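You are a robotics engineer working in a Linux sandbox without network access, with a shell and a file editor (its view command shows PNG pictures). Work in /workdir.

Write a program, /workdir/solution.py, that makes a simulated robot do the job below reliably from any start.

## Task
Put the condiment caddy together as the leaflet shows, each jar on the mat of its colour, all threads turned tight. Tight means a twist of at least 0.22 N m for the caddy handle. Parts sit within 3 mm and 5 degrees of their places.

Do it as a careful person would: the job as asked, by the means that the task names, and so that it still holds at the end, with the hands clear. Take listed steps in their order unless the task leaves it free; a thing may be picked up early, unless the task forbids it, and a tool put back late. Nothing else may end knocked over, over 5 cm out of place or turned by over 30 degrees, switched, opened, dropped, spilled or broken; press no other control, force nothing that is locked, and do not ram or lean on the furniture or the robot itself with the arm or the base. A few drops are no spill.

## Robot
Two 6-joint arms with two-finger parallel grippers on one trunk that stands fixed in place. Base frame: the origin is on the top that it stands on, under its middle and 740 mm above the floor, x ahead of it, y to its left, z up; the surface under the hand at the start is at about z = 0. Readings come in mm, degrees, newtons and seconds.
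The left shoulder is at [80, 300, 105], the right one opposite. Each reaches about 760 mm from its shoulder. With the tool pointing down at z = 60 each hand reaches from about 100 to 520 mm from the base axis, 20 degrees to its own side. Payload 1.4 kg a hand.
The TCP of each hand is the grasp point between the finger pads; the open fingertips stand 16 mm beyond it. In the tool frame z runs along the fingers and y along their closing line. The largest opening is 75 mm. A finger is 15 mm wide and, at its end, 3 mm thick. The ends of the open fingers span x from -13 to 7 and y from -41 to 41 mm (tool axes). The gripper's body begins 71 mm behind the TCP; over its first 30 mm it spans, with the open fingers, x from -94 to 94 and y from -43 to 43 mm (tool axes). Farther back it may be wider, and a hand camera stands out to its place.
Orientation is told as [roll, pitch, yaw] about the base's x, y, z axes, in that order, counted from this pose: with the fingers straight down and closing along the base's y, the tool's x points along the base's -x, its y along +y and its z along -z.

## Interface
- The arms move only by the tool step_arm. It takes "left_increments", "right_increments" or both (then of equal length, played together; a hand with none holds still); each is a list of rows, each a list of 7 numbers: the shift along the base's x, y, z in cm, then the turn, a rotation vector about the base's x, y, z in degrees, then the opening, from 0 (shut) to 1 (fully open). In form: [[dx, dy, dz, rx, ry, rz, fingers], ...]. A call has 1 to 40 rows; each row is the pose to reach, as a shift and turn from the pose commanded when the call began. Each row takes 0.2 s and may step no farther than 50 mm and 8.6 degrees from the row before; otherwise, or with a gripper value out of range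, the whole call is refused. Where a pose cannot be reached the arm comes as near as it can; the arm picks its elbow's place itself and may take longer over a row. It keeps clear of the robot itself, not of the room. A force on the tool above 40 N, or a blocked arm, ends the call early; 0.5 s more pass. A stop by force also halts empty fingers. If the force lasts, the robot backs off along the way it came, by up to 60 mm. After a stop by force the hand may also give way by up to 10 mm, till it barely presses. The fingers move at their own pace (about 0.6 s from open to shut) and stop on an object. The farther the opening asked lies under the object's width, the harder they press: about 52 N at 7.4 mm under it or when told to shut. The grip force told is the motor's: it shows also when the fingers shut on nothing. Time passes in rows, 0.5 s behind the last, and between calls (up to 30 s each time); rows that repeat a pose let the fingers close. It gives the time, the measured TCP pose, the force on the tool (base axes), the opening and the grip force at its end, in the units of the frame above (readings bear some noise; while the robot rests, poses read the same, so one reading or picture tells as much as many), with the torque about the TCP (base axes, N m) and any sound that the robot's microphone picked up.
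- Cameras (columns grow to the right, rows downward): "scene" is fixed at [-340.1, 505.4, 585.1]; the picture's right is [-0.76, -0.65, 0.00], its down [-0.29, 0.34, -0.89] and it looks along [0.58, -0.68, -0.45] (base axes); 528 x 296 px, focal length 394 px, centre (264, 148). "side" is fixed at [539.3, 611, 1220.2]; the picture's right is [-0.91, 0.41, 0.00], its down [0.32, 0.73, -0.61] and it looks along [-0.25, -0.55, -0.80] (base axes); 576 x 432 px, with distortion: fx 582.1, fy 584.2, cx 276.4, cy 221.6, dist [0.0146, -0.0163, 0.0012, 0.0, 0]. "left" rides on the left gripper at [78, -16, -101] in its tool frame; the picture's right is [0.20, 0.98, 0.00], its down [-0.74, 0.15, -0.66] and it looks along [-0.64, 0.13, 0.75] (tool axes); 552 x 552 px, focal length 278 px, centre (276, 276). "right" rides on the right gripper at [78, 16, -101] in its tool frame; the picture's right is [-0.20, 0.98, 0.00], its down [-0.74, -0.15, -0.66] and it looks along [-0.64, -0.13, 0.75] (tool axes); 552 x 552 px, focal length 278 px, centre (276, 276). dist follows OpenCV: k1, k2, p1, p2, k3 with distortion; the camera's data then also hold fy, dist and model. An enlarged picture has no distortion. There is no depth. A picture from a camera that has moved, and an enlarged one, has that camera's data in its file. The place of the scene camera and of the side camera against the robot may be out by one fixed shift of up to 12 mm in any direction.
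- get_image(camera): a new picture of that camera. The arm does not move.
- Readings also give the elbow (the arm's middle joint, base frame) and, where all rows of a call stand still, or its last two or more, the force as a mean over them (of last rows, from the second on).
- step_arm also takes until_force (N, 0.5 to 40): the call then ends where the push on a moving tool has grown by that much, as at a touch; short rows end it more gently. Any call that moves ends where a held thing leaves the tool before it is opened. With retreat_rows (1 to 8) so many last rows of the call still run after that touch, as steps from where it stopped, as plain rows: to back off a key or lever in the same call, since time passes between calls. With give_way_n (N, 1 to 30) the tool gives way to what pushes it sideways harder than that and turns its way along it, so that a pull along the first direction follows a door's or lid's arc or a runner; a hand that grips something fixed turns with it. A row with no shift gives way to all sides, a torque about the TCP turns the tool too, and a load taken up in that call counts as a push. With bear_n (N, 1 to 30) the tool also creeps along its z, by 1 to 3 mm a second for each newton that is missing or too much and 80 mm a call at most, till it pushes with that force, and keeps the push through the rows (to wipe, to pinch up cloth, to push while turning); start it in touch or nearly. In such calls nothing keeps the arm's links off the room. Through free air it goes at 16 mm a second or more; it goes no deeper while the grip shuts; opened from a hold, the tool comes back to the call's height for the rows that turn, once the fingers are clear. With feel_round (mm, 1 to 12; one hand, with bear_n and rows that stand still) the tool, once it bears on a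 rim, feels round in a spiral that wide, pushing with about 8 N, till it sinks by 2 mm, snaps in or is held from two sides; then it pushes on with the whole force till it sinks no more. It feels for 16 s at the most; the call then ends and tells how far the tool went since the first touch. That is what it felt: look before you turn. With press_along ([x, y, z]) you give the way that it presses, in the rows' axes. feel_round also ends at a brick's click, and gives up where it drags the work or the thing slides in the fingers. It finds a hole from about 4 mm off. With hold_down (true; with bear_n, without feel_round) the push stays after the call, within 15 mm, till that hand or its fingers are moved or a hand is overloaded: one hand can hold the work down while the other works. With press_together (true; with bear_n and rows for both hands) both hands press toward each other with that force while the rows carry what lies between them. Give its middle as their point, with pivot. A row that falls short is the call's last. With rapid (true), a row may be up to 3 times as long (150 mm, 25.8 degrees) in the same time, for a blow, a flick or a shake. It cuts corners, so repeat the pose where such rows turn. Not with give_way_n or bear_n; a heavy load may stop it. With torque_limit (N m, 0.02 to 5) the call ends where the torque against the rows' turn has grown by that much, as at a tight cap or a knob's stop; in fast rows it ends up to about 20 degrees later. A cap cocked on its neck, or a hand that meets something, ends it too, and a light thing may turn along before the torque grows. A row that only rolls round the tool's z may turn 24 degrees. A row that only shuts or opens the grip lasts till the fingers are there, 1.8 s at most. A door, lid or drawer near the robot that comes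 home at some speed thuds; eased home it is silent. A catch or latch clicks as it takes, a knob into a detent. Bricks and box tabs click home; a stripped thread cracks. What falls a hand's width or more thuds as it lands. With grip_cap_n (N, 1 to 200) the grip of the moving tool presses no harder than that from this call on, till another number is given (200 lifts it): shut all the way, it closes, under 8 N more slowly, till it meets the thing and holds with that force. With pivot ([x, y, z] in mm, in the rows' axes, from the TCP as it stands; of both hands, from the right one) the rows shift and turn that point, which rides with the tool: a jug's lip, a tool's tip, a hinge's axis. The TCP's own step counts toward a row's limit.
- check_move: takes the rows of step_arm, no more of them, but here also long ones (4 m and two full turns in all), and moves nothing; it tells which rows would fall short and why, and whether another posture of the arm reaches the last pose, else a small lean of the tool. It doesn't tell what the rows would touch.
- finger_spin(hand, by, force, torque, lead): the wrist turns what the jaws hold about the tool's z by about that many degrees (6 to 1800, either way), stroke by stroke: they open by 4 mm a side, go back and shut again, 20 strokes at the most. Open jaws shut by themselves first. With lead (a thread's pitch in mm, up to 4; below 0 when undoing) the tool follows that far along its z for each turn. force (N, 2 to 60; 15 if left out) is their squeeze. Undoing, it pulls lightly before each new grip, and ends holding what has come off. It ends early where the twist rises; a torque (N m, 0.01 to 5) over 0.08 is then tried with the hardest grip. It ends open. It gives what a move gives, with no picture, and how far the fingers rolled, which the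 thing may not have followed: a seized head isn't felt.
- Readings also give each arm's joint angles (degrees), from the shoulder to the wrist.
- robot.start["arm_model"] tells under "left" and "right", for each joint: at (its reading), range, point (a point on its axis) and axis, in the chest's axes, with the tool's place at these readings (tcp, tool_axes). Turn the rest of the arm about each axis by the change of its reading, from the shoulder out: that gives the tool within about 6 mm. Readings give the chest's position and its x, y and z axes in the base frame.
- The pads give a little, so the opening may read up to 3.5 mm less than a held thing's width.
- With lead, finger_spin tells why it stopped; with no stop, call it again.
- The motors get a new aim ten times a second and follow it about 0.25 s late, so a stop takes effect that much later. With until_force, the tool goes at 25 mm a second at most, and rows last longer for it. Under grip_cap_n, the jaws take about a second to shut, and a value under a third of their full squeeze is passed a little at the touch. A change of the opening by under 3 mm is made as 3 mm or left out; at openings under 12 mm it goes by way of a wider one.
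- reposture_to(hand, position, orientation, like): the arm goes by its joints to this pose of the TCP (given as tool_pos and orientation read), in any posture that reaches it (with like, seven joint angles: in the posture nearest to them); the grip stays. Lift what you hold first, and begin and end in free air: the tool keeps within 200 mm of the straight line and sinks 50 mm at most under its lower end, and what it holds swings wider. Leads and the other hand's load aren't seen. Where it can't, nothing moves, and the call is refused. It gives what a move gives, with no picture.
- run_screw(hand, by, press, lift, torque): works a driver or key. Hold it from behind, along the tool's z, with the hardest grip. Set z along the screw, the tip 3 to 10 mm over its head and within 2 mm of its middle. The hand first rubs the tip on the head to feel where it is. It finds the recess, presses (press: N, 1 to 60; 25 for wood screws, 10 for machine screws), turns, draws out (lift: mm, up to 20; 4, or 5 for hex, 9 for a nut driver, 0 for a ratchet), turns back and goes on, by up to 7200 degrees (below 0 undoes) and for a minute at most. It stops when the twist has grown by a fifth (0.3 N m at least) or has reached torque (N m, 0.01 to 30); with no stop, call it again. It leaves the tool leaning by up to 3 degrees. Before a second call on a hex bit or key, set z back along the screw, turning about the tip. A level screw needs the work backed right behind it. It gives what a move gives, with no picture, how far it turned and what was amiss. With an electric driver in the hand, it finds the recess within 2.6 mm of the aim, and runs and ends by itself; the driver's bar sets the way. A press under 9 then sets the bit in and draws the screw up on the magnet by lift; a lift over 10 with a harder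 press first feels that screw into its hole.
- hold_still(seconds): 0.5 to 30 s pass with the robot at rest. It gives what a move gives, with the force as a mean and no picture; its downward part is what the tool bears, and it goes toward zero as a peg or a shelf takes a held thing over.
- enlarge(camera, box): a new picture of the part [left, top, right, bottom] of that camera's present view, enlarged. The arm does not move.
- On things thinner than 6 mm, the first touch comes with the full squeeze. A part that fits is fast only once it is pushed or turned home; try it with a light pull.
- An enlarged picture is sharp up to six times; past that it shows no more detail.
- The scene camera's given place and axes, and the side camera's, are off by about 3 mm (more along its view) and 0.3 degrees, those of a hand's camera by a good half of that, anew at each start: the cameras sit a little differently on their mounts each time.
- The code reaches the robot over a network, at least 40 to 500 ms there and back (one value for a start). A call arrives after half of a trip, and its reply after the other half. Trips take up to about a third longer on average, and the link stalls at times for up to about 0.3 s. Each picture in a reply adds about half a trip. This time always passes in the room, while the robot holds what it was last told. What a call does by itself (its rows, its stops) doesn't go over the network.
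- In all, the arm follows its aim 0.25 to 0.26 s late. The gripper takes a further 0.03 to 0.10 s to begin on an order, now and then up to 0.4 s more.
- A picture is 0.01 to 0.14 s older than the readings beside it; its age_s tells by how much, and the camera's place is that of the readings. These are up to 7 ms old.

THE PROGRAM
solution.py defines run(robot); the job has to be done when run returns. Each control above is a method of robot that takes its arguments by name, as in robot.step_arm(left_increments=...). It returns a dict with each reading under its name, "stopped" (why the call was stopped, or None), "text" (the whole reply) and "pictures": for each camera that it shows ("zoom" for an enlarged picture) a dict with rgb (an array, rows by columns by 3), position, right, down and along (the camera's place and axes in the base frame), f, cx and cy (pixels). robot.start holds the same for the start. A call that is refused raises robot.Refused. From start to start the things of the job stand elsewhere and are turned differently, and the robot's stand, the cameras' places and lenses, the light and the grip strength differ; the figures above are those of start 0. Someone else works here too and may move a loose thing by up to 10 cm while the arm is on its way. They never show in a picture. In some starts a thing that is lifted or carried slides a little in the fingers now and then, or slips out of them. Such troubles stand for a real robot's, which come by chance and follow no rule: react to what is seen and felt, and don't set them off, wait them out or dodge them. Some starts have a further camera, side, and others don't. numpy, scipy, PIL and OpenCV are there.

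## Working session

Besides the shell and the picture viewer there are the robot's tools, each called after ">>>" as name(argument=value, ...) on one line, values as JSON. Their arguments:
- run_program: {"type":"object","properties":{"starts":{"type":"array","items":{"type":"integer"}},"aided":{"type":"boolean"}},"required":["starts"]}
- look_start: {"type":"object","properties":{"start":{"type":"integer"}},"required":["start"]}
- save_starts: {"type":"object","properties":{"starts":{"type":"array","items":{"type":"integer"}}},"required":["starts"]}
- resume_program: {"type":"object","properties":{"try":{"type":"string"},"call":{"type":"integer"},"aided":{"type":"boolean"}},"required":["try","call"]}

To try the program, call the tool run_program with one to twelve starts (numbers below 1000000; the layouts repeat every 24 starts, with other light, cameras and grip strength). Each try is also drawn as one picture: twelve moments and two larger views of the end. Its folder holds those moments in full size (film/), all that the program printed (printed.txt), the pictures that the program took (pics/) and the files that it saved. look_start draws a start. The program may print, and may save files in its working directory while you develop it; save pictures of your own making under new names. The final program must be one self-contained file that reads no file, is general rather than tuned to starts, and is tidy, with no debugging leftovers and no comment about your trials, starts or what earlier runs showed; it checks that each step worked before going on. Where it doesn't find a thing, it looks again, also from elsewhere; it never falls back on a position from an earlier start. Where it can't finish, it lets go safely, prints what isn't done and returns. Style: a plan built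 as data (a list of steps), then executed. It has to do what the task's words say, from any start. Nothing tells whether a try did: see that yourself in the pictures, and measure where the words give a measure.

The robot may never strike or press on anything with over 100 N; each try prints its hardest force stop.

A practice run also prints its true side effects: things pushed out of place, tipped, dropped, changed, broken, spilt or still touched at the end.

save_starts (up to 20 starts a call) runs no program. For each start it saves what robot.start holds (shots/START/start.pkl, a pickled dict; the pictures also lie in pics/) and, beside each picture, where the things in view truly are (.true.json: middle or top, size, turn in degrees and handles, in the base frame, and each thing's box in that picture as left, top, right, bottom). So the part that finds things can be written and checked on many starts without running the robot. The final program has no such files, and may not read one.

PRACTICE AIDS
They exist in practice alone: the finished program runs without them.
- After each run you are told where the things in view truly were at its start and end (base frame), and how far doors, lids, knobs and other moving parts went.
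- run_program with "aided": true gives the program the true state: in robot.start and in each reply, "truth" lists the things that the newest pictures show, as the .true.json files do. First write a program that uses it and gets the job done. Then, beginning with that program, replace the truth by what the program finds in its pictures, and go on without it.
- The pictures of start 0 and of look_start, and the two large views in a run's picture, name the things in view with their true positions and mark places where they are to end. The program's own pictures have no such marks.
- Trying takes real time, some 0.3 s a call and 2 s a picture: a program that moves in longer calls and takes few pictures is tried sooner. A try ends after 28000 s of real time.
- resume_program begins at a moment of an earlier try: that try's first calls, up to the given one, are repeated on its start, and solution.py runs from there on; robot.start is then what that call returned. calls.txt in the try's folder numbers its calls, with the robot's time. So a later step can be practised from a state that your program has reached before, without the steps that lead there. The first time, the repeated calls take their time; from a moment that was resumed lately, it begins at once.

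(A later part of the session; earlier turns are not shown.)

```bash
cd /workdir; ls; wc -l src/*; ls runs | tail -20; cat build.sh; cat dev/stress.py
```

```text
__pycache__
bak
both.sh
build.sh
cal1.py
cal2.py
cal3.py
cases
dev
exp.py
jarcases.pkl
lib
o.sh
pics
runs
shots
solution.py
src
start0
tr.py
  192 src/a_geometry.py
  181 src/b_things.py
  290 src/c_vision.py
  145 src/d_arm.py
  162 src/e_survey.py
  294 src/f_planning.py
  276 src/g_bench.py
  366 src/h_job.py
 1906 total
026_start28
026_start30
026_start33
026_start34
027_start9
028_start9
029_start49
029_start50
029_start55
029_start56
029_start57
029_start59
030_start72
030_start73
030_start74
030_start75
030_start77
030_start79
030_start80
030_start83
#!/bin/bash
cd /workdir; cat src/*.py > solution.py; if [ -n "$1" ]; then cat dev/rec.py "$@" >> solution.py; fi; python3 -m py_compile solution.py
import random
RNG=[None]; DROP={'armed':False}
_play2=Arm.play
def _p2(s,joints,openings=None,**o):
    if s.load and DROP['armed'] and not o and openings is None:
        if DROP['rows']<len(joints):
            k=DROP['rows']; DROP['armed']=False; j=list(joints[:k+2]); w=min(s.width+8,75); t=s.load
            _play2(s,j,[0]*max(k-1,0)+[w]*(len(j)-max(k-1,0))); s.grip(w); s.grip(0)
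            ev('DROPPED',t.kind.name,'from',t.pose[:3,3],'rel base',(inverse(JOB[0].caddy[0].pose)@t.pose)[:2,3].round(),'w%.0f'%s.width)
            b=inverse(JOB[0].caddy[0].pose); known=[carried(x.pose,np.concatenate([q.corners for q in x.kind.solids])) for x in JOB[0].others(t)]; known=[(c.min(0)+c.max(0))/2 for c in known]
            for x in REC[0].truth or []:
                if min(np.linalg.norm(c-x['centre']) for c in known)>9: ev('LANDED',x['name'],x['centre'],'rel',carried(b,x['centre']).round(),'tilt',x['tilt'])
            snap(JOB[0],'dropped'); raise Trouble('dropped')
        DROP['rows']-=len(joints)
    return _play2(s,joints,openings,**o)
Arm.play=_p2
def stress(job,steps,chance):
    global TRIES; TRIES=11; failed=[]
    while True:
        left=[s for s in job.undone() if s.text not in failed and not (s.kind is LID and s.text[11:] in failed)]
        if not left: break
        step=left[0]
        DROP.update(armed=RNG[0].random()<chance(step),rows=RNG[0].randrange(6,34))
        try: job.do(step)
        except Trouble as e:
            ev('FAILED',step.text,show=True); failed.append(step.text); DROP['armed']=False; job.withdraw()
            if step.kind in (PILLAR,PLATE) or len(failed)>1: break
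    DROP['armed']=False; job.withdraw()
def run(robot):
    robot=Rec(robot); job=Job(robot); RNG[0]=random.Random(int(robot.start['left_tool_pos'][0]*10)+SEED)
    import builtins
    def f():
        job.get_bearings(); stress(job,PLAN,CHANCE)
    globals()['print']=lambda *a: builtins.print(*a) if a[0].startswith('[') and 'NOTE' not in a[0] else None
    guarded(robot,f)
SEED=0
CHANCE=lambda step: 0.25 if step.kind is PILLAR else 0.6
```

```bash
cd /workdir; cat src/h_job*
```

```text
# ---------------------------------------------------------------- the work

ANY_TILT = (0, 10, 20, 30, 40, 50)
EASY, DETOUR, HOPELESS = 7.0, 3.0, 15.0
PRESS, TOO_DEEP = 3.0, 9.0
TRIES = 20
TIGHTENING, THREAD = 0.55, 4.5
WOBBLES = [(0, 0, 0), (-2.5, 0, 1.5), (2.5, 0, -1.5), (-5, 0, 0), (5, 0, 0), (0, 2.5, 0), (0, -2.5, 0)]


@dataclass
class Step:
    """Put a part on its seat on the base.  Going in, it passes rims at these heights above the seat."""
    text: str
    kind: Kind
    seat: np.ndarray
    rims: tuple
    tilts: tuple = ANY_TILT
    then: object = None


class Crank:
    """A hand's strokes round the upright axis of a seat.  Angles count from where the hand was at first."""

    def __init__(self, space, seat):
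        self.arm = arm = space.arm
        self.origin, self.centre = arm.tool, seat.pose[:3, 3]
        self.opening = arm.width + SPARE_OPENING + 5
        self.low, self.high = free_arc(space, self.origin, self.centre, self.opening)

    @property
    def angle(self):
        return wrapped(heading(self.arm.tool[:3, 1]) - heading(self.origin[:3, 1]))

    def tool_at(self, angle, height):
        return swung(raised(self.origin, height - self.origin[2, 3]), self.centre, angle)

    def swing(self, angle, height=None, **options):
        height = self.arm.tool[2, 3] if height is None else height
        poses = [self.tool_at(each, height) for each in np.linspace(self.angle, angle, 9)[1:]]
        return self.arm.sweep(self.arm.through(poses), **options)

    def regrip(self, angle, lower=0.0):
        """Let go, swing to an angle and take hold again."""
        arm, height = self.arm, self.origin[2, 3] - lower
        thing, arm.load = arm.load, None
        arm.grip(self.opening)
        self.swing(angle, height)
        arm.settle(self.tool_at(angle, height), 2.0)
        arm.grip(0)
        arm.load, arm.hold = thing, inverse(arm.tool) @ thing.pose


class Job(Bench):

    def __init__(self, robot):
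        super().__init__(robot)
        self.carry = None
        self.placed = {}
        self.tries = collections.Counter()

    def undone(self):
        return [step for step in PLAN if self.placed.get(step.text) not in self.caddy]

    # ------------------------------------------------------------ choosing

    def easiest(self, things, seat, tilts, bound=math.inf, stand_in=None):
        """The easiest way to bring one of some things to a seat."""
        best = Carry(math.inf)
        for thing, arm in itertools.product(things, self.arms):
            space = Space(arm, self.others(stand_in or thing), self.other(arm), parked(self.other(arm)))
            carry = best_carry(space, thing, seat, tilts, min(bound, best.cost))
            best = carry if carry.cost < best.cost else best
        return best

    def clearings(self, thing, radius, near):
        """Free places on the table, the handiest first."""
        obstacles = Obstacles(self.others(thing) + BODY)
        rated, chosen = [], []
        for place in [tuple(near), *itertools.product(range(150, 421, 30), range(-360, 361, 30))]:
            room = obstacles.distance(np.array([(*place, 5.0), (*place, 60)]), radius + 90) - radius
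            if room > 20:
                rated.append((math.dist(place, near) + 6000 / room, place))
        for _, place in sorted(rated):
            if len(chosen) < 8 and all(math.dist(place, each) > 80 for each in chosen):
                chosen.append(place)
        return chosen

    def spots(self, thing, near):
        """Free seats where a thing can stand for a while."""
        if thing.kind is not SPOON:
            return [Seat(None, shift(x, y, 0)) for x, y in self.clearings(thing, 135 if thing.kind is PLATE else 25, near)]
        others = self.others(thing)
        seats = [Seat(rack, hole, (RACK_TOP - hole[2, 3],)) for rack in others if rack.kind is RACK for hole in RACK_HOLES]
        return [seat for seat in seats if all(apart(seat.pose, other.pose) > 15 for other in filter(in_hole, others))]

    def rearranging(self, thing):
        """A carry that lays a thing down where there is room to stand it up; a lid so that it tips back on its plug."""
        best = Carry(math.inf)
        slope = 55 if thing.kind is LID else 90
        level = Thing(thing.kind, turn(unit(np.cross(Z, thing.pose[:3, 2])), slope - lean(thing.pose)) @ thing.pose)
        centred = shift(*-level.middle()[:2], -level.underside()) @ level.pose
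        for (x, y), yaw in itertools.product(self.clearings(thing, 60, (300, thing.pose[1, 3] / 2))[:3], range(0, 360, 45)):
            seat = Seat(None, standing(x, y, 0, yaw) @ centred, spin=thing.kind.spin)
            carry = self.easiest([thing], seat, ANY_TILT, best.cost)
            best = carry if carry.arm else best
        return best

    def making_room(self, places, wanted):
        """A carry that takes another part out of the way of some places."""
        def nearness(thing):
            return Obstacles([thing]).distance(np.array(places), 90)

        for thing in sorted((each for each in self.loose() if each.kind not in (wanted, RACK)), key=nearness):
            if nearness(thing) < 90:
                carries = [self.easiest([thing], spot, ANY_TILT) for spot in self.spots(thing, thing.pose[:2, 3])
                           if min(math.dist(spot.pose[:3, 3], place) for place in places) > 150]
                if any(carry.arm for carry in carries):
                    return min(carries, key=lambda carry: carry.cost)
        return Carry(math.inf)

    def choose(self, step, seat):
        """The next carry for a step: to the seat itself, or to a spot from where that is easier."""
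        things = [thing for thing in self.loose() if thing.kind is step.kind]
        if not things:
            raise Trouble(f"no {step.kind.name} is seen")
        things = [thing for thing in things if thing.underside() > 10 and apart(thing.pose, seat.support.pose) < 150] or things
        best = self.easiest([thing for thing in things if thing.upright() or step.tilts is ANY_TILT], seat, step.tilts)
        bound = best.cost - DETOUR
        for thing in things if best.cost > EASY else []:
            for spot in self.spots(thing, (thing.pose[:2, 3] + seat.pose[:2, 3]) / 2):
                carry = self.easiest([thing], spot, ANY_TILT, bound)
                if carry.arm:
                    onward = self.easiest([Thing(step.kind, carry.seat.pose)], seat, step.tilts, bound - carry.cost, thing)
                    if onward.arm:
                        best, bound = carry, carry.cost + onward.cost
        for thing in things:
            if best.cost > HOPELESS and not thing.upright():
                best = min(best, self.rearranging(thing), key=lambda carry: carry.cost)
        best = best if best.arm else self.making_room([thing.middle() for thing in things] + [seat.pose[:3, 3]], step.kind)
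        if not best.arm:
            raise Trouble(f"no hand can bring a {step.kind.name} to its place")
        return best

    # ------------------------------------------------------------ handling

    def take(self, carry):
        arm, thing = carry.arm, carry.thing
        thing.pose = carry.take

        def grasp(height=0.0):
            return raised(thing.pose @ inverse(carry.hold), height)

        self.park(self.other(arm))
        arm.opening = carry.width + SPARE_OPENING
        self.go(arm, arm.solve_leaning(grasp(TAKE_RISE + 30)))
        self.locate(arm.look(), thing)
        arm.glide([grasp(TAKE_RISE + 15), grasp(TAKE_RISE)])
        if arm.lower(grasp()) > SHORT + 1:
            raise Trouble(f"the fingers do not get round the {thing.kind.name}")
        with contextlib.suppress(Trouble):
            self.locate(arm.look(), thing, 4)
        arm.settle(grasp(), 1.5)
        arm.grip(0)
        if not -5 < arm.width - carry.width < 5:
            arm.grip(carry.width + SPARE_OPENING)
            raise Trouble(f"the grip on the {thing.kind.name} failed")
        arm.load, arm.hold = thing, inverse(arm.tool) @ thing.pose
        arm.hold[1, 3] -= carried(arm.hold, inverse(arm.hold)[2, 3] * Z)[1]

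    def lift(self, arm):
        width = arm.width
        arm.slide(raised(arm.tool, TAKE_RISE), 8)
        self.refresh_hold(arm.look(), not arm.load.upright())
        if arm.width < width - 5:
            raise Trouble(f"the {arm.load.kind.name} has slid out of its grip")

    def aim(self, arm, seat, jolted=False):
        view = arm.look()
        self.refresh_hold(view, jolted)
        if seat.support:
            self.follow(view, seat.support)

    def put(self, arm, seat):
        """Bring the thing in the hand down on a seat.  Where it lands on a rim, try again a little to the side."""
        thing, rim, wobble = arm.load, seat.rims[0], WOBBLES[0]

        def goal(height):
            tool = raised(seat.pose @ inverse(arm.hold), height)
            aside = turn(Z, heading(tool[:3, 1]) - 90)[:3, :2] @ wobble[:2]
            return stepped(tool, np.r_[aside, 0, 0, wobble[2]])

        self.go(arm, arm.solve_leaning(goal(rim + 24)))
        self.aim(arm, seat)
        for wobble in WOBBLES:
            arm.slide(goal(rim + 8), 6)
            arm.settle(goal(rim + 8), 2.5)
            self.aim(arm, seat, any(wobble) and thing.kind is not SPOON)
            arm.slide(goal(rim + 3), 6)
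            arm.settle(goal(rim + 3), 1.0)
            stages = [each - 6 for each in seat.rims if 12 < each <= rim] + [0]
            if all(-TOO_DEEP < arm.lower(goal(stage), PRESS) < SHORT for stage in stages) or not seat.support:
                return
            height = thing.pose[2, 3] - seat.pose[2, 3]
            rim = min((each for each in seat.rims if each > height - 8), default=seat.rims[0])
        raise Trouble(f"the {thing.kind.name} does not go in")

    def let_go(self, arm, thing, seat):
        arm.load = None
        thing.pose = seat.pose @ turn(Z, heading((inverse(seat.pose) @ thing.pose)[:, 0]))
        arm.grip(arm.width + 1 + SPARE_OPENING)
        arm.rise(60)

    def check(self, arm, thing, seat):
        """See that a thing has stayed where it was put."""
        view = arm.look()
        if seat.support and thing.kind is not PLATE:
            self.follow(view, seat.support)
        self.refresh(view, thing, 4)
        if seat.support and not seat.bears(thing):
            raise Trouble(f"the {thing.kind.name} is off its seat")

    def empty(self, arm):
        """Get clear of whatever the hand has met, and set down what it still holds: upright, or else as it hangs."""
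        thing = arm.load
        if thing and arm.width > EMPTY and thing.underside() < ROD_TOP and arm.held_down():
            arm.load = None
            arm.grip(arm.width + 1 + SPARE_OPENING)
        arm.rise(40)
        if arm.load and arm.width < EMPTY:
            self.things.remove(thing)
            arm.load = None
        if not arm.load:
            return
        space, here = self.space(arm), thing.pose[:2, 3]
        seats = self.spots(thing, here) + [Seat(None, shift(*(place - here), -thing.underside()) @ thing.pose)
                                           for place in self.clearings(thing, 60, here)]
        for seat in seats:
            cost, seat = best_seating(space, arm.hold, arm.width + 1, seat)
            if cost < math.inf:
                self.put(arm, seat)
                return self.let_go(arm, thing, seat)
        raise Trouble(f"there is no room to set the {thing.kind.name} down")

    # ------------------------------------------------------------ turning a part on its seat

    def twist(self, arm, seat):
        """Turn a spoon until it faces the same way as the base; its bowl can be gripped anew every quarter turn."""
        spoon, crank = arm.load, Crank(self.space(arm), seat)

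        def amiss():
            return wrapped(heading(seat.support.pose[:3, 0]) - heading(spoon.pose[:3, 0]))

        for _ in range(5):
            if crank.low <= crank.angle + amiss() <= crank.high or crank.high - crank.low < 90:
                break
            way = math.copysign(1, amiss())
            crank.swing(crank.high if way > 0 else crank.low)
            crank.regrip(crank.angle - 90 * way)
        for _ in range(2):
            if abs(amiss()) > 1.5:
                crank.swing(np.clip(crank.angle + amiss(), crank.low, crank.high))

    def screw(self, arm, seat):
        """Start the handle's thread, try it with a pull, and turn it until two strokes in a row end at the torque."""
        crank = Crank(self.space(arm), seat)
        if crank.high - crank.low < 40:
            raise Trouble("the hand has no room to turn the handle")
        for _ in range(3):
            arm.slide(crank.tool_at(crank.angle, crank.origin[2, 3] - 5), 3)
            crank.swing(crank.low)
            if arm.held_down():
                break
            crank.swing(crank.high)
        else:
            raise Trouble("the handle's thread does not catch")
        stops = 0
        for _ in range(7 * 360 // (crank.high - crank.low)):
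            crank.regrip(crank.high, 3)
            if arm.width < HANDLE.width - 6:
                raise Trouble("the grip on the handle failed")
            stops = stops + 1 if crank.swing(crank.low, torque_limit=TIGHTENING) else 0
            if stops == 2:
                seat.local = raised(seat.local, -THREAD)
                return
        raise Trouble("the handle does not get tight")

    # ------------------------------------------------------------ one step of the plan

    def attempt(self, step, seat):
        """Carry a part to its seat or nearer to it."""
        self.carry = None
        self.carry = carry = self.choose(step, seat)
        arm, thing, reached = carry.arm, carry.thing, carry.seat
        home = reached.support is seat.support
        self.take(carry)
        if not reached.bears(thing):
            self.lift(arm)
            self.put(arm, reached)
        if home and step.then:
            step.then(self, arm, reached)
        self.let_go(arm, thing, reached)
        self.check(arm, thing, reached)
        if home:
            self.caddy.append(thing)
            self.placed[step.text] = thing

    def recover(self, step, seat):
        """After a failed attempt: mark the poses that were tried, empty the hand and find out how things stand."""
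        carry, doubted = self.carry, [thing for thing in self.loose() if thing.kind is step.kind]
        if carry:
            carry.arm.failures += [pose @ inverse(carry.hold) for pose in (carry.take, carry.seat.pose)]
            self.empty(carry.arm)
            doubted = [carry.thing]
        self.search(doubted, Thing(step.kind, seat.pose))

    def do(self, step):
        """Work at a step until it is done, or until an earlier one is seen to have come undone."""
        seat = Seat(self.caddy[0], step.seat, step.rims, ROUND if step.then else step.kind.spin, bool(step.then))
        for arm in self.arms:
            arm.failures = []
        action, count = self.attempt, len(self.caddy)
        while len(self.caddy) == count:
            self.tries[step.text] += 1
            if self.tries[step.text] > TRIES:
                raise Trouble(f"{step.text} has been tried too often")
            try:
                action(step, seat)
                action = self.attempt
            except Trouble as trouble:
                print(f"{step.text}: {trouble}; looking again")
                action = self.recover

    def withdraw(self):
        """Set down whatever is still held, and bring both hands clear."""
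        for arm in self.arms:
            for _ in range(3):
                with contextlib.suppress(Trouble):
                    if arm.load:
                        self.empty(arm)
                    self.park(arm)


PLAN = [
    *[Step(f"pillar {n}", PILLAR, shift(x, y, BASE_TOP - 9), (9,)) for n, (x, y) in enumerate(SIDE_SOCKETS, 1)],
    Step("ring plate", PLATE, shift(0, 0, PLATE_SEAT), (ROD_TOP - PLATE_SEAT, 9)),
    *[Step(f"{name} jar", JARS[name], shift(x, y, BASE_TOP), (33,)) for name, ((x, y), _) in MATS.items()],
    *[Step(f"lid on the {name} jar", LID, shift(x, y, BASE_TOP + 63.5), (6.5,)) for name, ((x, y), _) in MATS.items()],
    *[Step(f"spoon {n}", SPOON, shift(x, y, BASE_TOP - 10), (43, 10), then=Job.twist)
      for n, (x, y) in enumerate(CORNER_SOCKETS, 1)],
    Step("handle", HANDLE, shift(0, 0, ROD_TOP - 8.5), (8.5,), (30,), Job.screw),
]


def run(robot):
    job = Job(robot)
    try:
        job.get_bearings()
        while job.undone():
            job.do(job.undone()[0])
        print("The caddy is put together.")
    except Trouble as trouble:
        print(f"Giving up: {trouble}.  Not done: " + ", ".join(step.text for step in job.undone()))
    job.withdraw()
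```

```bash
cd /workdir; cat src/a_geometry* src/b_things*
```

```text
"""Assemble the condiment caddy as its leaflet shows.

The hand cameras survey the table, both arms are calibrated on the caddy's base, and then PLAN is
carried out step by step.  Every part is located by fitting its edges in a picture: before it is
taken, while it is held and after it has been put down.  Units are mm, degrees and newtons.
"""
import collections
import contextlib
import functools
import itertools
import math
from dataclasses import dataclass, replace

import cv2
import numpy as np
from scipy import fft
from scipy.optimize import least_squares
from scipy.spatial import ConvexHull

# ---------------------------------------------------------------- poses (4 x 4 matrices)

X, Y, Z = np.eye(3)
FINGERS_DOWN = np.diag([-1.0, 1.0, -1.0, 1.0])


class Trouble(Exception):
    """An action did not work out."""


def shift(x, y=None, z=None):
    x, y, z = x if y is None else (x, y, z)
    return np.array([[1.0, 0, 0, x], [0, 1.0, 0, y], [0, 0, 1.0, z], [0, 0, 0, 1.0]])


def turn(axis, degrees=1.0):
    """A turn about an axis, by so many degrees times the axis' length."""
    x, y, z = axis.tolist()
    length = math.hypot(x, y, z) or 1e-12
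    x, y, z, angle = x / length, y / length, z / length, math.radians(degrees * length)
    c, s, v = math.cos(angle), math.sin(angle), 1 - math.cos(angle)
    return np.array([[c + x * x * v, x * y * v - z * s, x * z * v + y * s, 0.0],
                     [x * y * v + z * s, c + y * y * v, y * z * v - x * s, 0.0],
                     [x * z * v - y * s, y * z * v + x * s, c + z * z * v, 0.0], [0.0, 0.0, 0.0, 1.0]])


def nudge(six):
    """The pose that a shift and a rotation vector describe."""
    T = turn(six[3:])
    T[:3, 3] = six[:3]
    return T


def rotation_vector(R):
    axis = np.array([R[2, 1] - R[1, 2], R[0, 2] - R[2, 0], R[1, 0] - R[0, 1]]) / 2
    sine = np.linalg.norm(axis)
    return axis * math.degrees(math.atan2(sine, (R.trace() - 1) / 2)) / max(sine, 1e-12)


def as_six(T):
    return np.concatenate([T[:3, 3], rotation_vector(T[:3, :3])])


def inverse(T):
    return np.linalg.inv(T)


def carried(T, points):
    return np.asarray(points, float) @ T[:3, :3].T + T[:3, 3]


def step_between(A, B):
    """Shift and rotation vector, in the base's axes, that lead from pose A to pose B."""
    return np.concatenate([B[:3, 3] - A[:3, 3], rotation_vector(B[:3, :3] @ A[:3, :3].T)])


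def stepped(T, six):
    """The pose that a shift and a turn about its own origin, both in the base's axes, make of T."""
    result = turn(six[3:]) @ T
    result[:3, 3] = T[:3, 3] + six[:3]
    return result


def line(A, B, count):
    """Poses on the straight way from A (left out) to B."""
    six = step_between(A, B)
    return [stepped(A, six * k / count) for k in range(1, count + 1)]


def raised(T, height):
    return shift(0, 0, height) @ T


def swung(T, centre, degrees):
    """A pose turned about the upright axis through a point."""
    return shift(centre) @ turn(Z, degrees) @ shift(-centre) @ T


def standing(x, y, z=0.0, yaw=0.0):
    return shift(x, y, z) @ turn(Z, yaw)


def tool_pose(point, yaw, tilt):
    """Tool at a point, its camera looking toward yaw, its fingers tilted forward from straight down."""
    return shift(point) @ turn(Z, yaw) @ turn(Y, -tilt) @ FINGERS_DOWN


def heading(vector):
    return math.degrees(math.atan2(vector[1], vector[0]))


def lean(T):
    return math.degrees(math.acos(np.clip(T[2, 2], -1, 1)))


def wrapped(angle, period=360):
    return (angle + period / 2) % period - period / 2


def apart(A, B):
    """Level distance between two poses."""
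    return math.hypot(*(A[:2, 3] - B[:2, 3]))


def unit(vectors):
    return vectors / np.maximum(np.linalg.norm(vectors, axis=-1, keepdims=True), 1e-9)


# ---------------------------------------------------------------- the arms' build

SIDES = {"left": 1, "right": -1}
SHOULDER_OUT, UPPER_ARM, FOREARM, ELBOW_ZERO, WRIST = 20.0, 264.0, 252.2, 13.76, 73.94
WRIST_TO_TCP = np.array([44.0, 0.0, 166.4])
JOINT_LOW = np.array([-140.0, -70.0, 25.0, -88.0, -88.0, -118.0])
JOINT_HIGH = np.array([140.0, 110.0, 170.0, 88.0, 88.0, 118.0])
FULL_OPENING = 75.0
HOME = np.array([0.0, 25.0, 76.0, 80.0, 0.0, 0.0])


def arm_root(side):
    return np.array([60.0, 300.0 * side, 105.2])


def slack(q):
    """How far the joints are from the ends of their ranges."""
    return np.minimum(q - JOINT_LOW, JOINT_HIGH - q).min()


def forward(side, q):
    """Tool pose for the joints: swing, shoulder, elbow, wrist pitch, wrist yaw, roll."""
    upper, fore, wrist = np.radians([q[1], q[1] + q[2] - ELBOW_ZERO, q[1] + q[2] + q[3]])
    out = SHOULDER_OUT + UPPER_ARM * math.sin(upper) + FOREARM * math.sin(fore) + WRIST * math.sin(wrist)
    up = UPPER_ARM * math.cos(upper) + FOREARM * math.cos(fore) + WRIST * math.cos(wrist)
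    return (shift(arm_root(side)) @ turn(Z, q[0]) @ shift(out, 0, up) @ turn(Y, math.degrees(wrist))
            @ turn(X, q[4]) @ turn(Z, q[5]) @ shift(WRIST_TO_TCP))


def backward(side, T):
    """Joints for a tool pose, or None where the arm is too short."""
    centre = T[:3, 3] - T[:3, :3] @ WRIST_TO_TCP - arm_root(side)
    swing = heading(centre)
    R = turn(Z, -swing)[:3, :3] @ T[:3, :3]
    pitch = math.atan2(R[0, 2], R[2, 2])
    out = math.hypot(centre[0], centre[1]) - SHOULDER_OUT - WRIST * math.sin(pitch)
    up = centre[2] - WRIST * math.cos(pitch)
    cosine = (out ** 2 + up ** 2 - UPPER_ARM ** 2 - FOREARM ** 2) / (2 * UPPER_ARM * FOREARM)
    if abs(cosine) > 1:
        return None
    bend = math.acos(cosine)
    shoulder = math.atan2(out, up) - math.atan2(FOREARM * math.sin(bend), UPPER_ARM + FOREARM * cosine)
    q = np.degrees([0, shoulder, bend, pitch - shoulder - bend, -math.asin(R[1, 2]), math.atan2(R[1, 0], R[1, 1])])
    return wrapped(q + [swing, 0, ELBOW_ZERO, -ELBOW_ZERO, 0, 0])


# An arm's errors: joint zeros (6), sag per N m (3), shift (3) and tilt (2) of its foot, seat of its camera (6).
ERROR_MEAN = np.r_[0, 0.2, -0.15, 0, 0, 0, 0.04, 0.04, 0.2, 0, 0, -4, 0, -0.6, np.zeros(6)]
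ERROR_SPREAD = np.r_[0.5, 0.35, 0.3, 3, 2.5, 3, 0.01, 0.04, 0.07, 15, 10, 5, 0.2, 0.35, 1.2, 1.2, 1.2, 0.15, 0.15, 0.15]


def joint_errors(errors, q):
    """How far the joints truly are from their readings: by their zeros, and by the torque of the arm's weight."""
    wrist = 1.3 * math.sin(math.radians(q[1] + q[2] + q[3]))
    elbow = wrist + 4.8 * math.sin(math.radians(q[1] + q[2] - ELBOW_ZERO))
    shoulder = elbow + 8.1 * math.sin(math.radians(q[1]))
    return errors[:6] + [0, errors[6] * shoulder, errors[7] * elbow, errors[8] * wrist, 0, 0]


def foot_error(side, errors):
    return shift(arm_root(side)) @ nudge(np.r_[errors[9:14], 0]) @ shift(-arm_root(side))


def true_tool(side, errors, q):
    return foot_error(side, errors) @ forward(side, q + joint_errors(errors, q))


# ---------------------------------------------------------------- what the things look like

TABLE, STONE, WOOD, BRASS = (152, 126, 82), (107, 109, 102), (138, 102, 72), (155, 122, 56)
GOLD, DARK, WHITE, STEEL, GLASS = (190, 166, 98), (42, 33, 24), (220, 218, 207), (130, 127, 120), (120, 112, 100)
WALNUT = (98, 64, 42)
MATS = {"green": ((-44, 44), (104, 174, 72)), "brown": ((44, 44), (155, 103, 62)),
        "red": ((-44, -44), (196, 68, 54)), "white": ((44, -44), WHITE)}
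CONTENTS = {"green": (144, 164, 84), "brown": (128, 84, 58), "red": (165, 64, 51), "white": (220, 217, 200)}
SIDE_SOCKETS = [(82, 0), (0, 82), (0, -82), (-82, 0)]
CORNER_SOCKETS = [(82, 82), (82, -82), (-82, 82), (-82, -82)]
RACK_HOLES = [shift(-90 + 42 * k, y, 8) for y in (24, -24) for k in range(4)]
BASE_TOP, ROD_TOP, PLATE_SEAT, PLATE_TOP, RACK_TOP, PILLAR_LENGTH = 22.0, 83.0, 48.0, 7.0, 28.0, 44


class Solid:
    """A convex piece of a thing.  Without a colour it is an obstacle that pictures do not show."""

    def __init__(self, corners, colour=None, bores=()):
        self.corners, self.colour, self.bores = np.array(corners, float), colour, bores
        self.planes = np.unique(ConvexHull(self.corners).equations.round(5), axis=0)
        self.middle = (self.corners.min(0) + self.corners.max(0)) / 2
        self.half = self.corners.max(0) - self.middle
        self.flat = self.half[2] < 0.5
        self.radius = np.linalg.norm(self.corners - self.middle, axis=1).max()

    def distance(self, points):
        return (points @ self.planes[:, :3].T + self.planes[:, 3]).max(-1)

    def hit(self, eye, rays):
        """How far each ray from the eye goes before it meets the piece."""
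        depth = np.full(len(rays), np.inf)
        offset = self.middle - eye
        near = np.flatnonzero(offset @ offset - (rays @ offset) ** 2 < self.radius ** 2)
        rays = rays[near]
        speed = rays @ self.planes[:, :3].T + 1e-12
        reach = -(self.planes[:, :3] @ eye + self.planes[:, 3]) / speed
        enter = np.where(speed < 0, reach, 0).max(1)
        leave = np.where(speed > 0, reach, 1e5).min(1)
        met = enter < leave
        for x, y, radius in self.bores:
            ends = eye[:2] + rays[:, :2] * np.array([enter, leave])[..., None]
            met &= np.linalg.norm(ends - (x, y), axis=-1).max(0) > radius
        depth[near[met]] = enter[met]
        return depth


def shaded(colour):
    return tuple(int(0.7 * part) for part in colour)


def circle(radius, z, at=(0, 0), count=32):
    angles = np.arange(count) * 2 * math.pi / count
    return np.c_[at[0] + radius * np.cos(angles), at[1] + radius * np.sin(angles), np.full(count, z)]


def lathe(colour, *profile, at=(0, 0)):
    """A round piece, given by (radius, height) pairs."""
    return Solid(np.concatenate([circle(radius, z, at) for radius, z in profile]), colour)


def spot(colour, radius, z, at):
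    return lathe(colour, (radius, z - 0.1), (radius, z), at=at)


def block(colour, xs, ys, zs, bores=()):
    return Solid(list(itertools.product(xs, ys, zs)), colour, bores)


def capsule(start, end, radius):
    ball = radius * 1.1 * unit(np.array([p for p in itertools.product((-1, 0, 1), repeat=3) if any(p)]))
    return Solid(np.r_[ball + start, ball + end])


ROUND = 15


def turned(span, step, rest=np.eye(4)):
    return [turn(Z, yaw) @ rest for yaw in range(0, span, step)]


def fallen(middle, height, angle=90.0):
    """The pose of a thing that has toppled by an angle, with a point of its axis at a height over the origin."""
    return shift(0, 0, height) @ turn(Y, angle) @ shift(0, 0, -middle)


@dataclass(eq=False)
class Kind:
    """A sort of thing."""
    name: str
    solids: list
    rests: dict         # the poses in which it can rest on the table, by the height at which they show best
    grip: float = 0.0   # how far down on it the fingertips reach
    width: float = 0.0  # how wide it is there
    spin: int = ROUND   # a turn by this angle about its axis changes nothing
    faces: tuple = (0,)  # the yaws from which it sits well in the fingers
    faint: float = 0.3  # a close picture that fits no better than this does not show it
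    sure: float = 0.4   # with more evidence than this it is certainly there
    waists: tuple = ()  # where along its axis it can be gripped when it lies, and its width there; the best first
    on_side: list = None  # its pieces when it lies, if it looks different then


UPRIGHT = [np.eye(4)]
BASE = Kind("base", [
    block(STONE, (-100, 100), (-100, 100), (0, BASE_TOP)),
    *[spot(colour, 29.1, BASE_TOP + 0.3, at) for at, colour in MATS.values()],
    *[spot(GOLD, 9.6, BASE_TOP + 0.2, at) for at in SIDE_SOCKETS + CORNER_SOCKETS],
    *[spot(DARK, 6.45, BASE_TOP + 0.3, at) for at in SIDE_SOCKETS + CORNER_SOCKETS],
    lathe(BRASS, (4, BASE_TOP), (4, ROD_TOP))], {BASE_TOP: turned(360, 10)}, spin=360, faint=0.5)
PLATE = Kind("ring plate", [
    block(WOOD, (-94.3, 94.3), (-94.3, 94.3), (0, PLATE_TOP),
          [(*at, 27.45) for at, _ in MATS.values()] + [(*at, 6.5) for at in SIDE_SOCKETS + CORNER_SOCKETS]),
    lathe(GOLD, (11.5, PLATE_TOP), (11.5, 23)), spot(DARK, 5, 23.1, (0, 0))],
    {PLATE_TOP: turned(90, 6)}, 9, 23, 90, (0, 22.5, 45, 67.5), 0.4)
RACK = Kind("rack", [
    block(WOOD, (-112, 112), (-42, 42), (0, RACK_TOP)), spot(DARK, 13, RACK_TOP + 0.1, (88, 0)),
    *[spot(DARK, 7, RACK_TOP + 0.1, hole[:2, 3]) for hole in RACK_HOLES]], {RACK_TOP: turned(360, 6)}, spin=360)
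LEAFLET = Kind("leaflet", [Solid([(x, y, z) for y in (-210, 210) for x, z in ((-100, 0), (0, 280), (100, 0))], WHITE)],
               {0: turned(78, 6, turn(Z, -36))}, spin=180)
PILLAR = Kind("pillar", [
    lathe(BRASS, (3.5, 0), (5, 2.5), (5, 9)), lathe(BRASS, (9, 9), (9, 35)), lathe(BRASS, (5, 35), (5, 41.5), (3.5, 44))],
    {20: UPRIGHT, 10: turned(180, 15, fallen(22, 9))}, 15, 18, faint=0.58, sure=0.58, waists=((27, 18), (32, 18)))
LID = Kind("lid", [
    lathe(None, (18, 0), (26.5, 6.5), (26.5, 8.7)), lathe(WHITE, (26.5, 8.7), (8, 14)),
    lathe(WOOD, (6, 14), (8, 17), (8, 28), (6, 30))],
    {12: UPRIGHT, 19: turned(360, 30, fallen(8.7, 19, 134))}, 16, 16, faint=0.45, sure=0.52, waists=((7.5, 53),))
JARS = {name: Kind(name + " jar", [lathe(GLASS, (26.2, 0.7), (26.2, 22)), lathe(shaded(colour), (23.3, 22), (23.3, 53.9)),
                                   spot(colour, 23.3, 54, (0, 0)), lathe(None, (26, 0), (26, 70))],
                   {50: UPRIGHT, 30: turned(360, 15, fallen(35, 26))}, 43, 52, waists=((55, 52), (35, 52), (15, 52)),
                   on_side=[lathe(colour, (23.3, 4), (23.3, 54)), lathe(None, (26, 0), (26, 70))])
        for name, colour in CONTENTS.items()}
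HANDLE = Kind("handle", [
    lathe(BRASS, (11.5, 0), (11.5, 18), (6, 26)), lathe(BRASS, (6, 26), (6, 88)),
    lathe(WOOD, (14, 88), (17, 91), (17, 111), (14, 114))],
    {14: turned(360, 10, fallen(57, 14.9, 86.6)), 110: UPRIGHT}, 88, 34, waists=((100, 34), (57, 12), (10, 23)))
SPOON = Kind("spoon", [
    lathe(WALNUT, (3.5, 0), (5, 2), (5, 83), (3.5, 85)),
    Solid([(10.8 * x, y, 105 + 15.5 * z) for size, y in ((1, -1), (0.85, 2), (0.5, 4.5)) for x, z, _ in circle(size, 0, count=20)],
          STEEL)], {5: turned(360, 10, fallen(60, 5) @ turn(Z, 90))}, 88, 22, 360, (90, 270),
    waists=((100, 22), (70, 10), (40, 10), (12, 10)))
TRUNK = Kind("trunk", [lathe(None, (52, 0), (50, 110)), capsule((0, 0, 100), (-100, 0, 700), 30),
                       *[block(None, (24, 100), (y - 102, y + 102), (0, 12)) for y in (-300, 300)]], {})
FOOT = Kind("arm's foot", [lathe(None, (48, -105), (48, 35))], {})


@dataclass(eq=False)
class Thing:
    kind: Kind
    pose: np.ndarray

    def pieces(self):
        solids = self.kind.on_side if self.kind.on_side and not self.upright() else self.kind.solids
        return [(self.pose, solid) for solid in solids]

    def corners(self):
        return carried(self.pose, np.concatenate([solid.corners for solid in self.kind.solids]))

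    def middle(self):
        return (self.corners().min(0) + self.corners().max(0)) / 2

    def underside(self):
        return self.corners()[:, 2].min()

    def upright(self):
        return lean(self.pose) < 45


FEET = {side: Thing(FOOT, shift(arm_root(side))) for side in SIDES.values()}
BODY = [Thing(TRUNK, np.eye(4)), *FEET.values()]


@functools.lru_cache(None)
def hand_solids(width, side):
    """Fingers, palm, wrist and camera, in the tool's frame."""
    section = [(16, -5, 7, 3), (-9, -25, 7, 10), (-35, -45, 8, 17), (-54, -95, 7, 23)]
    fingers = [Solid([(x, sign * (width / 2 + y), z) for z, back, front, thick in pair
                      for x in (back, front) for y in (0, thick)])
               for sign in (-1, 1) for pair in zip(section, section[1:])]
    return (*fingers, block(None, (-92, 0), (-44, 44), (-86, -58)), lathe(None, (30, -170), (30, -86), at=(-44, 0)),
            block(None, (64, 100), (-16 * side - 16, -16 * side + 16), (-130, -98)))
```

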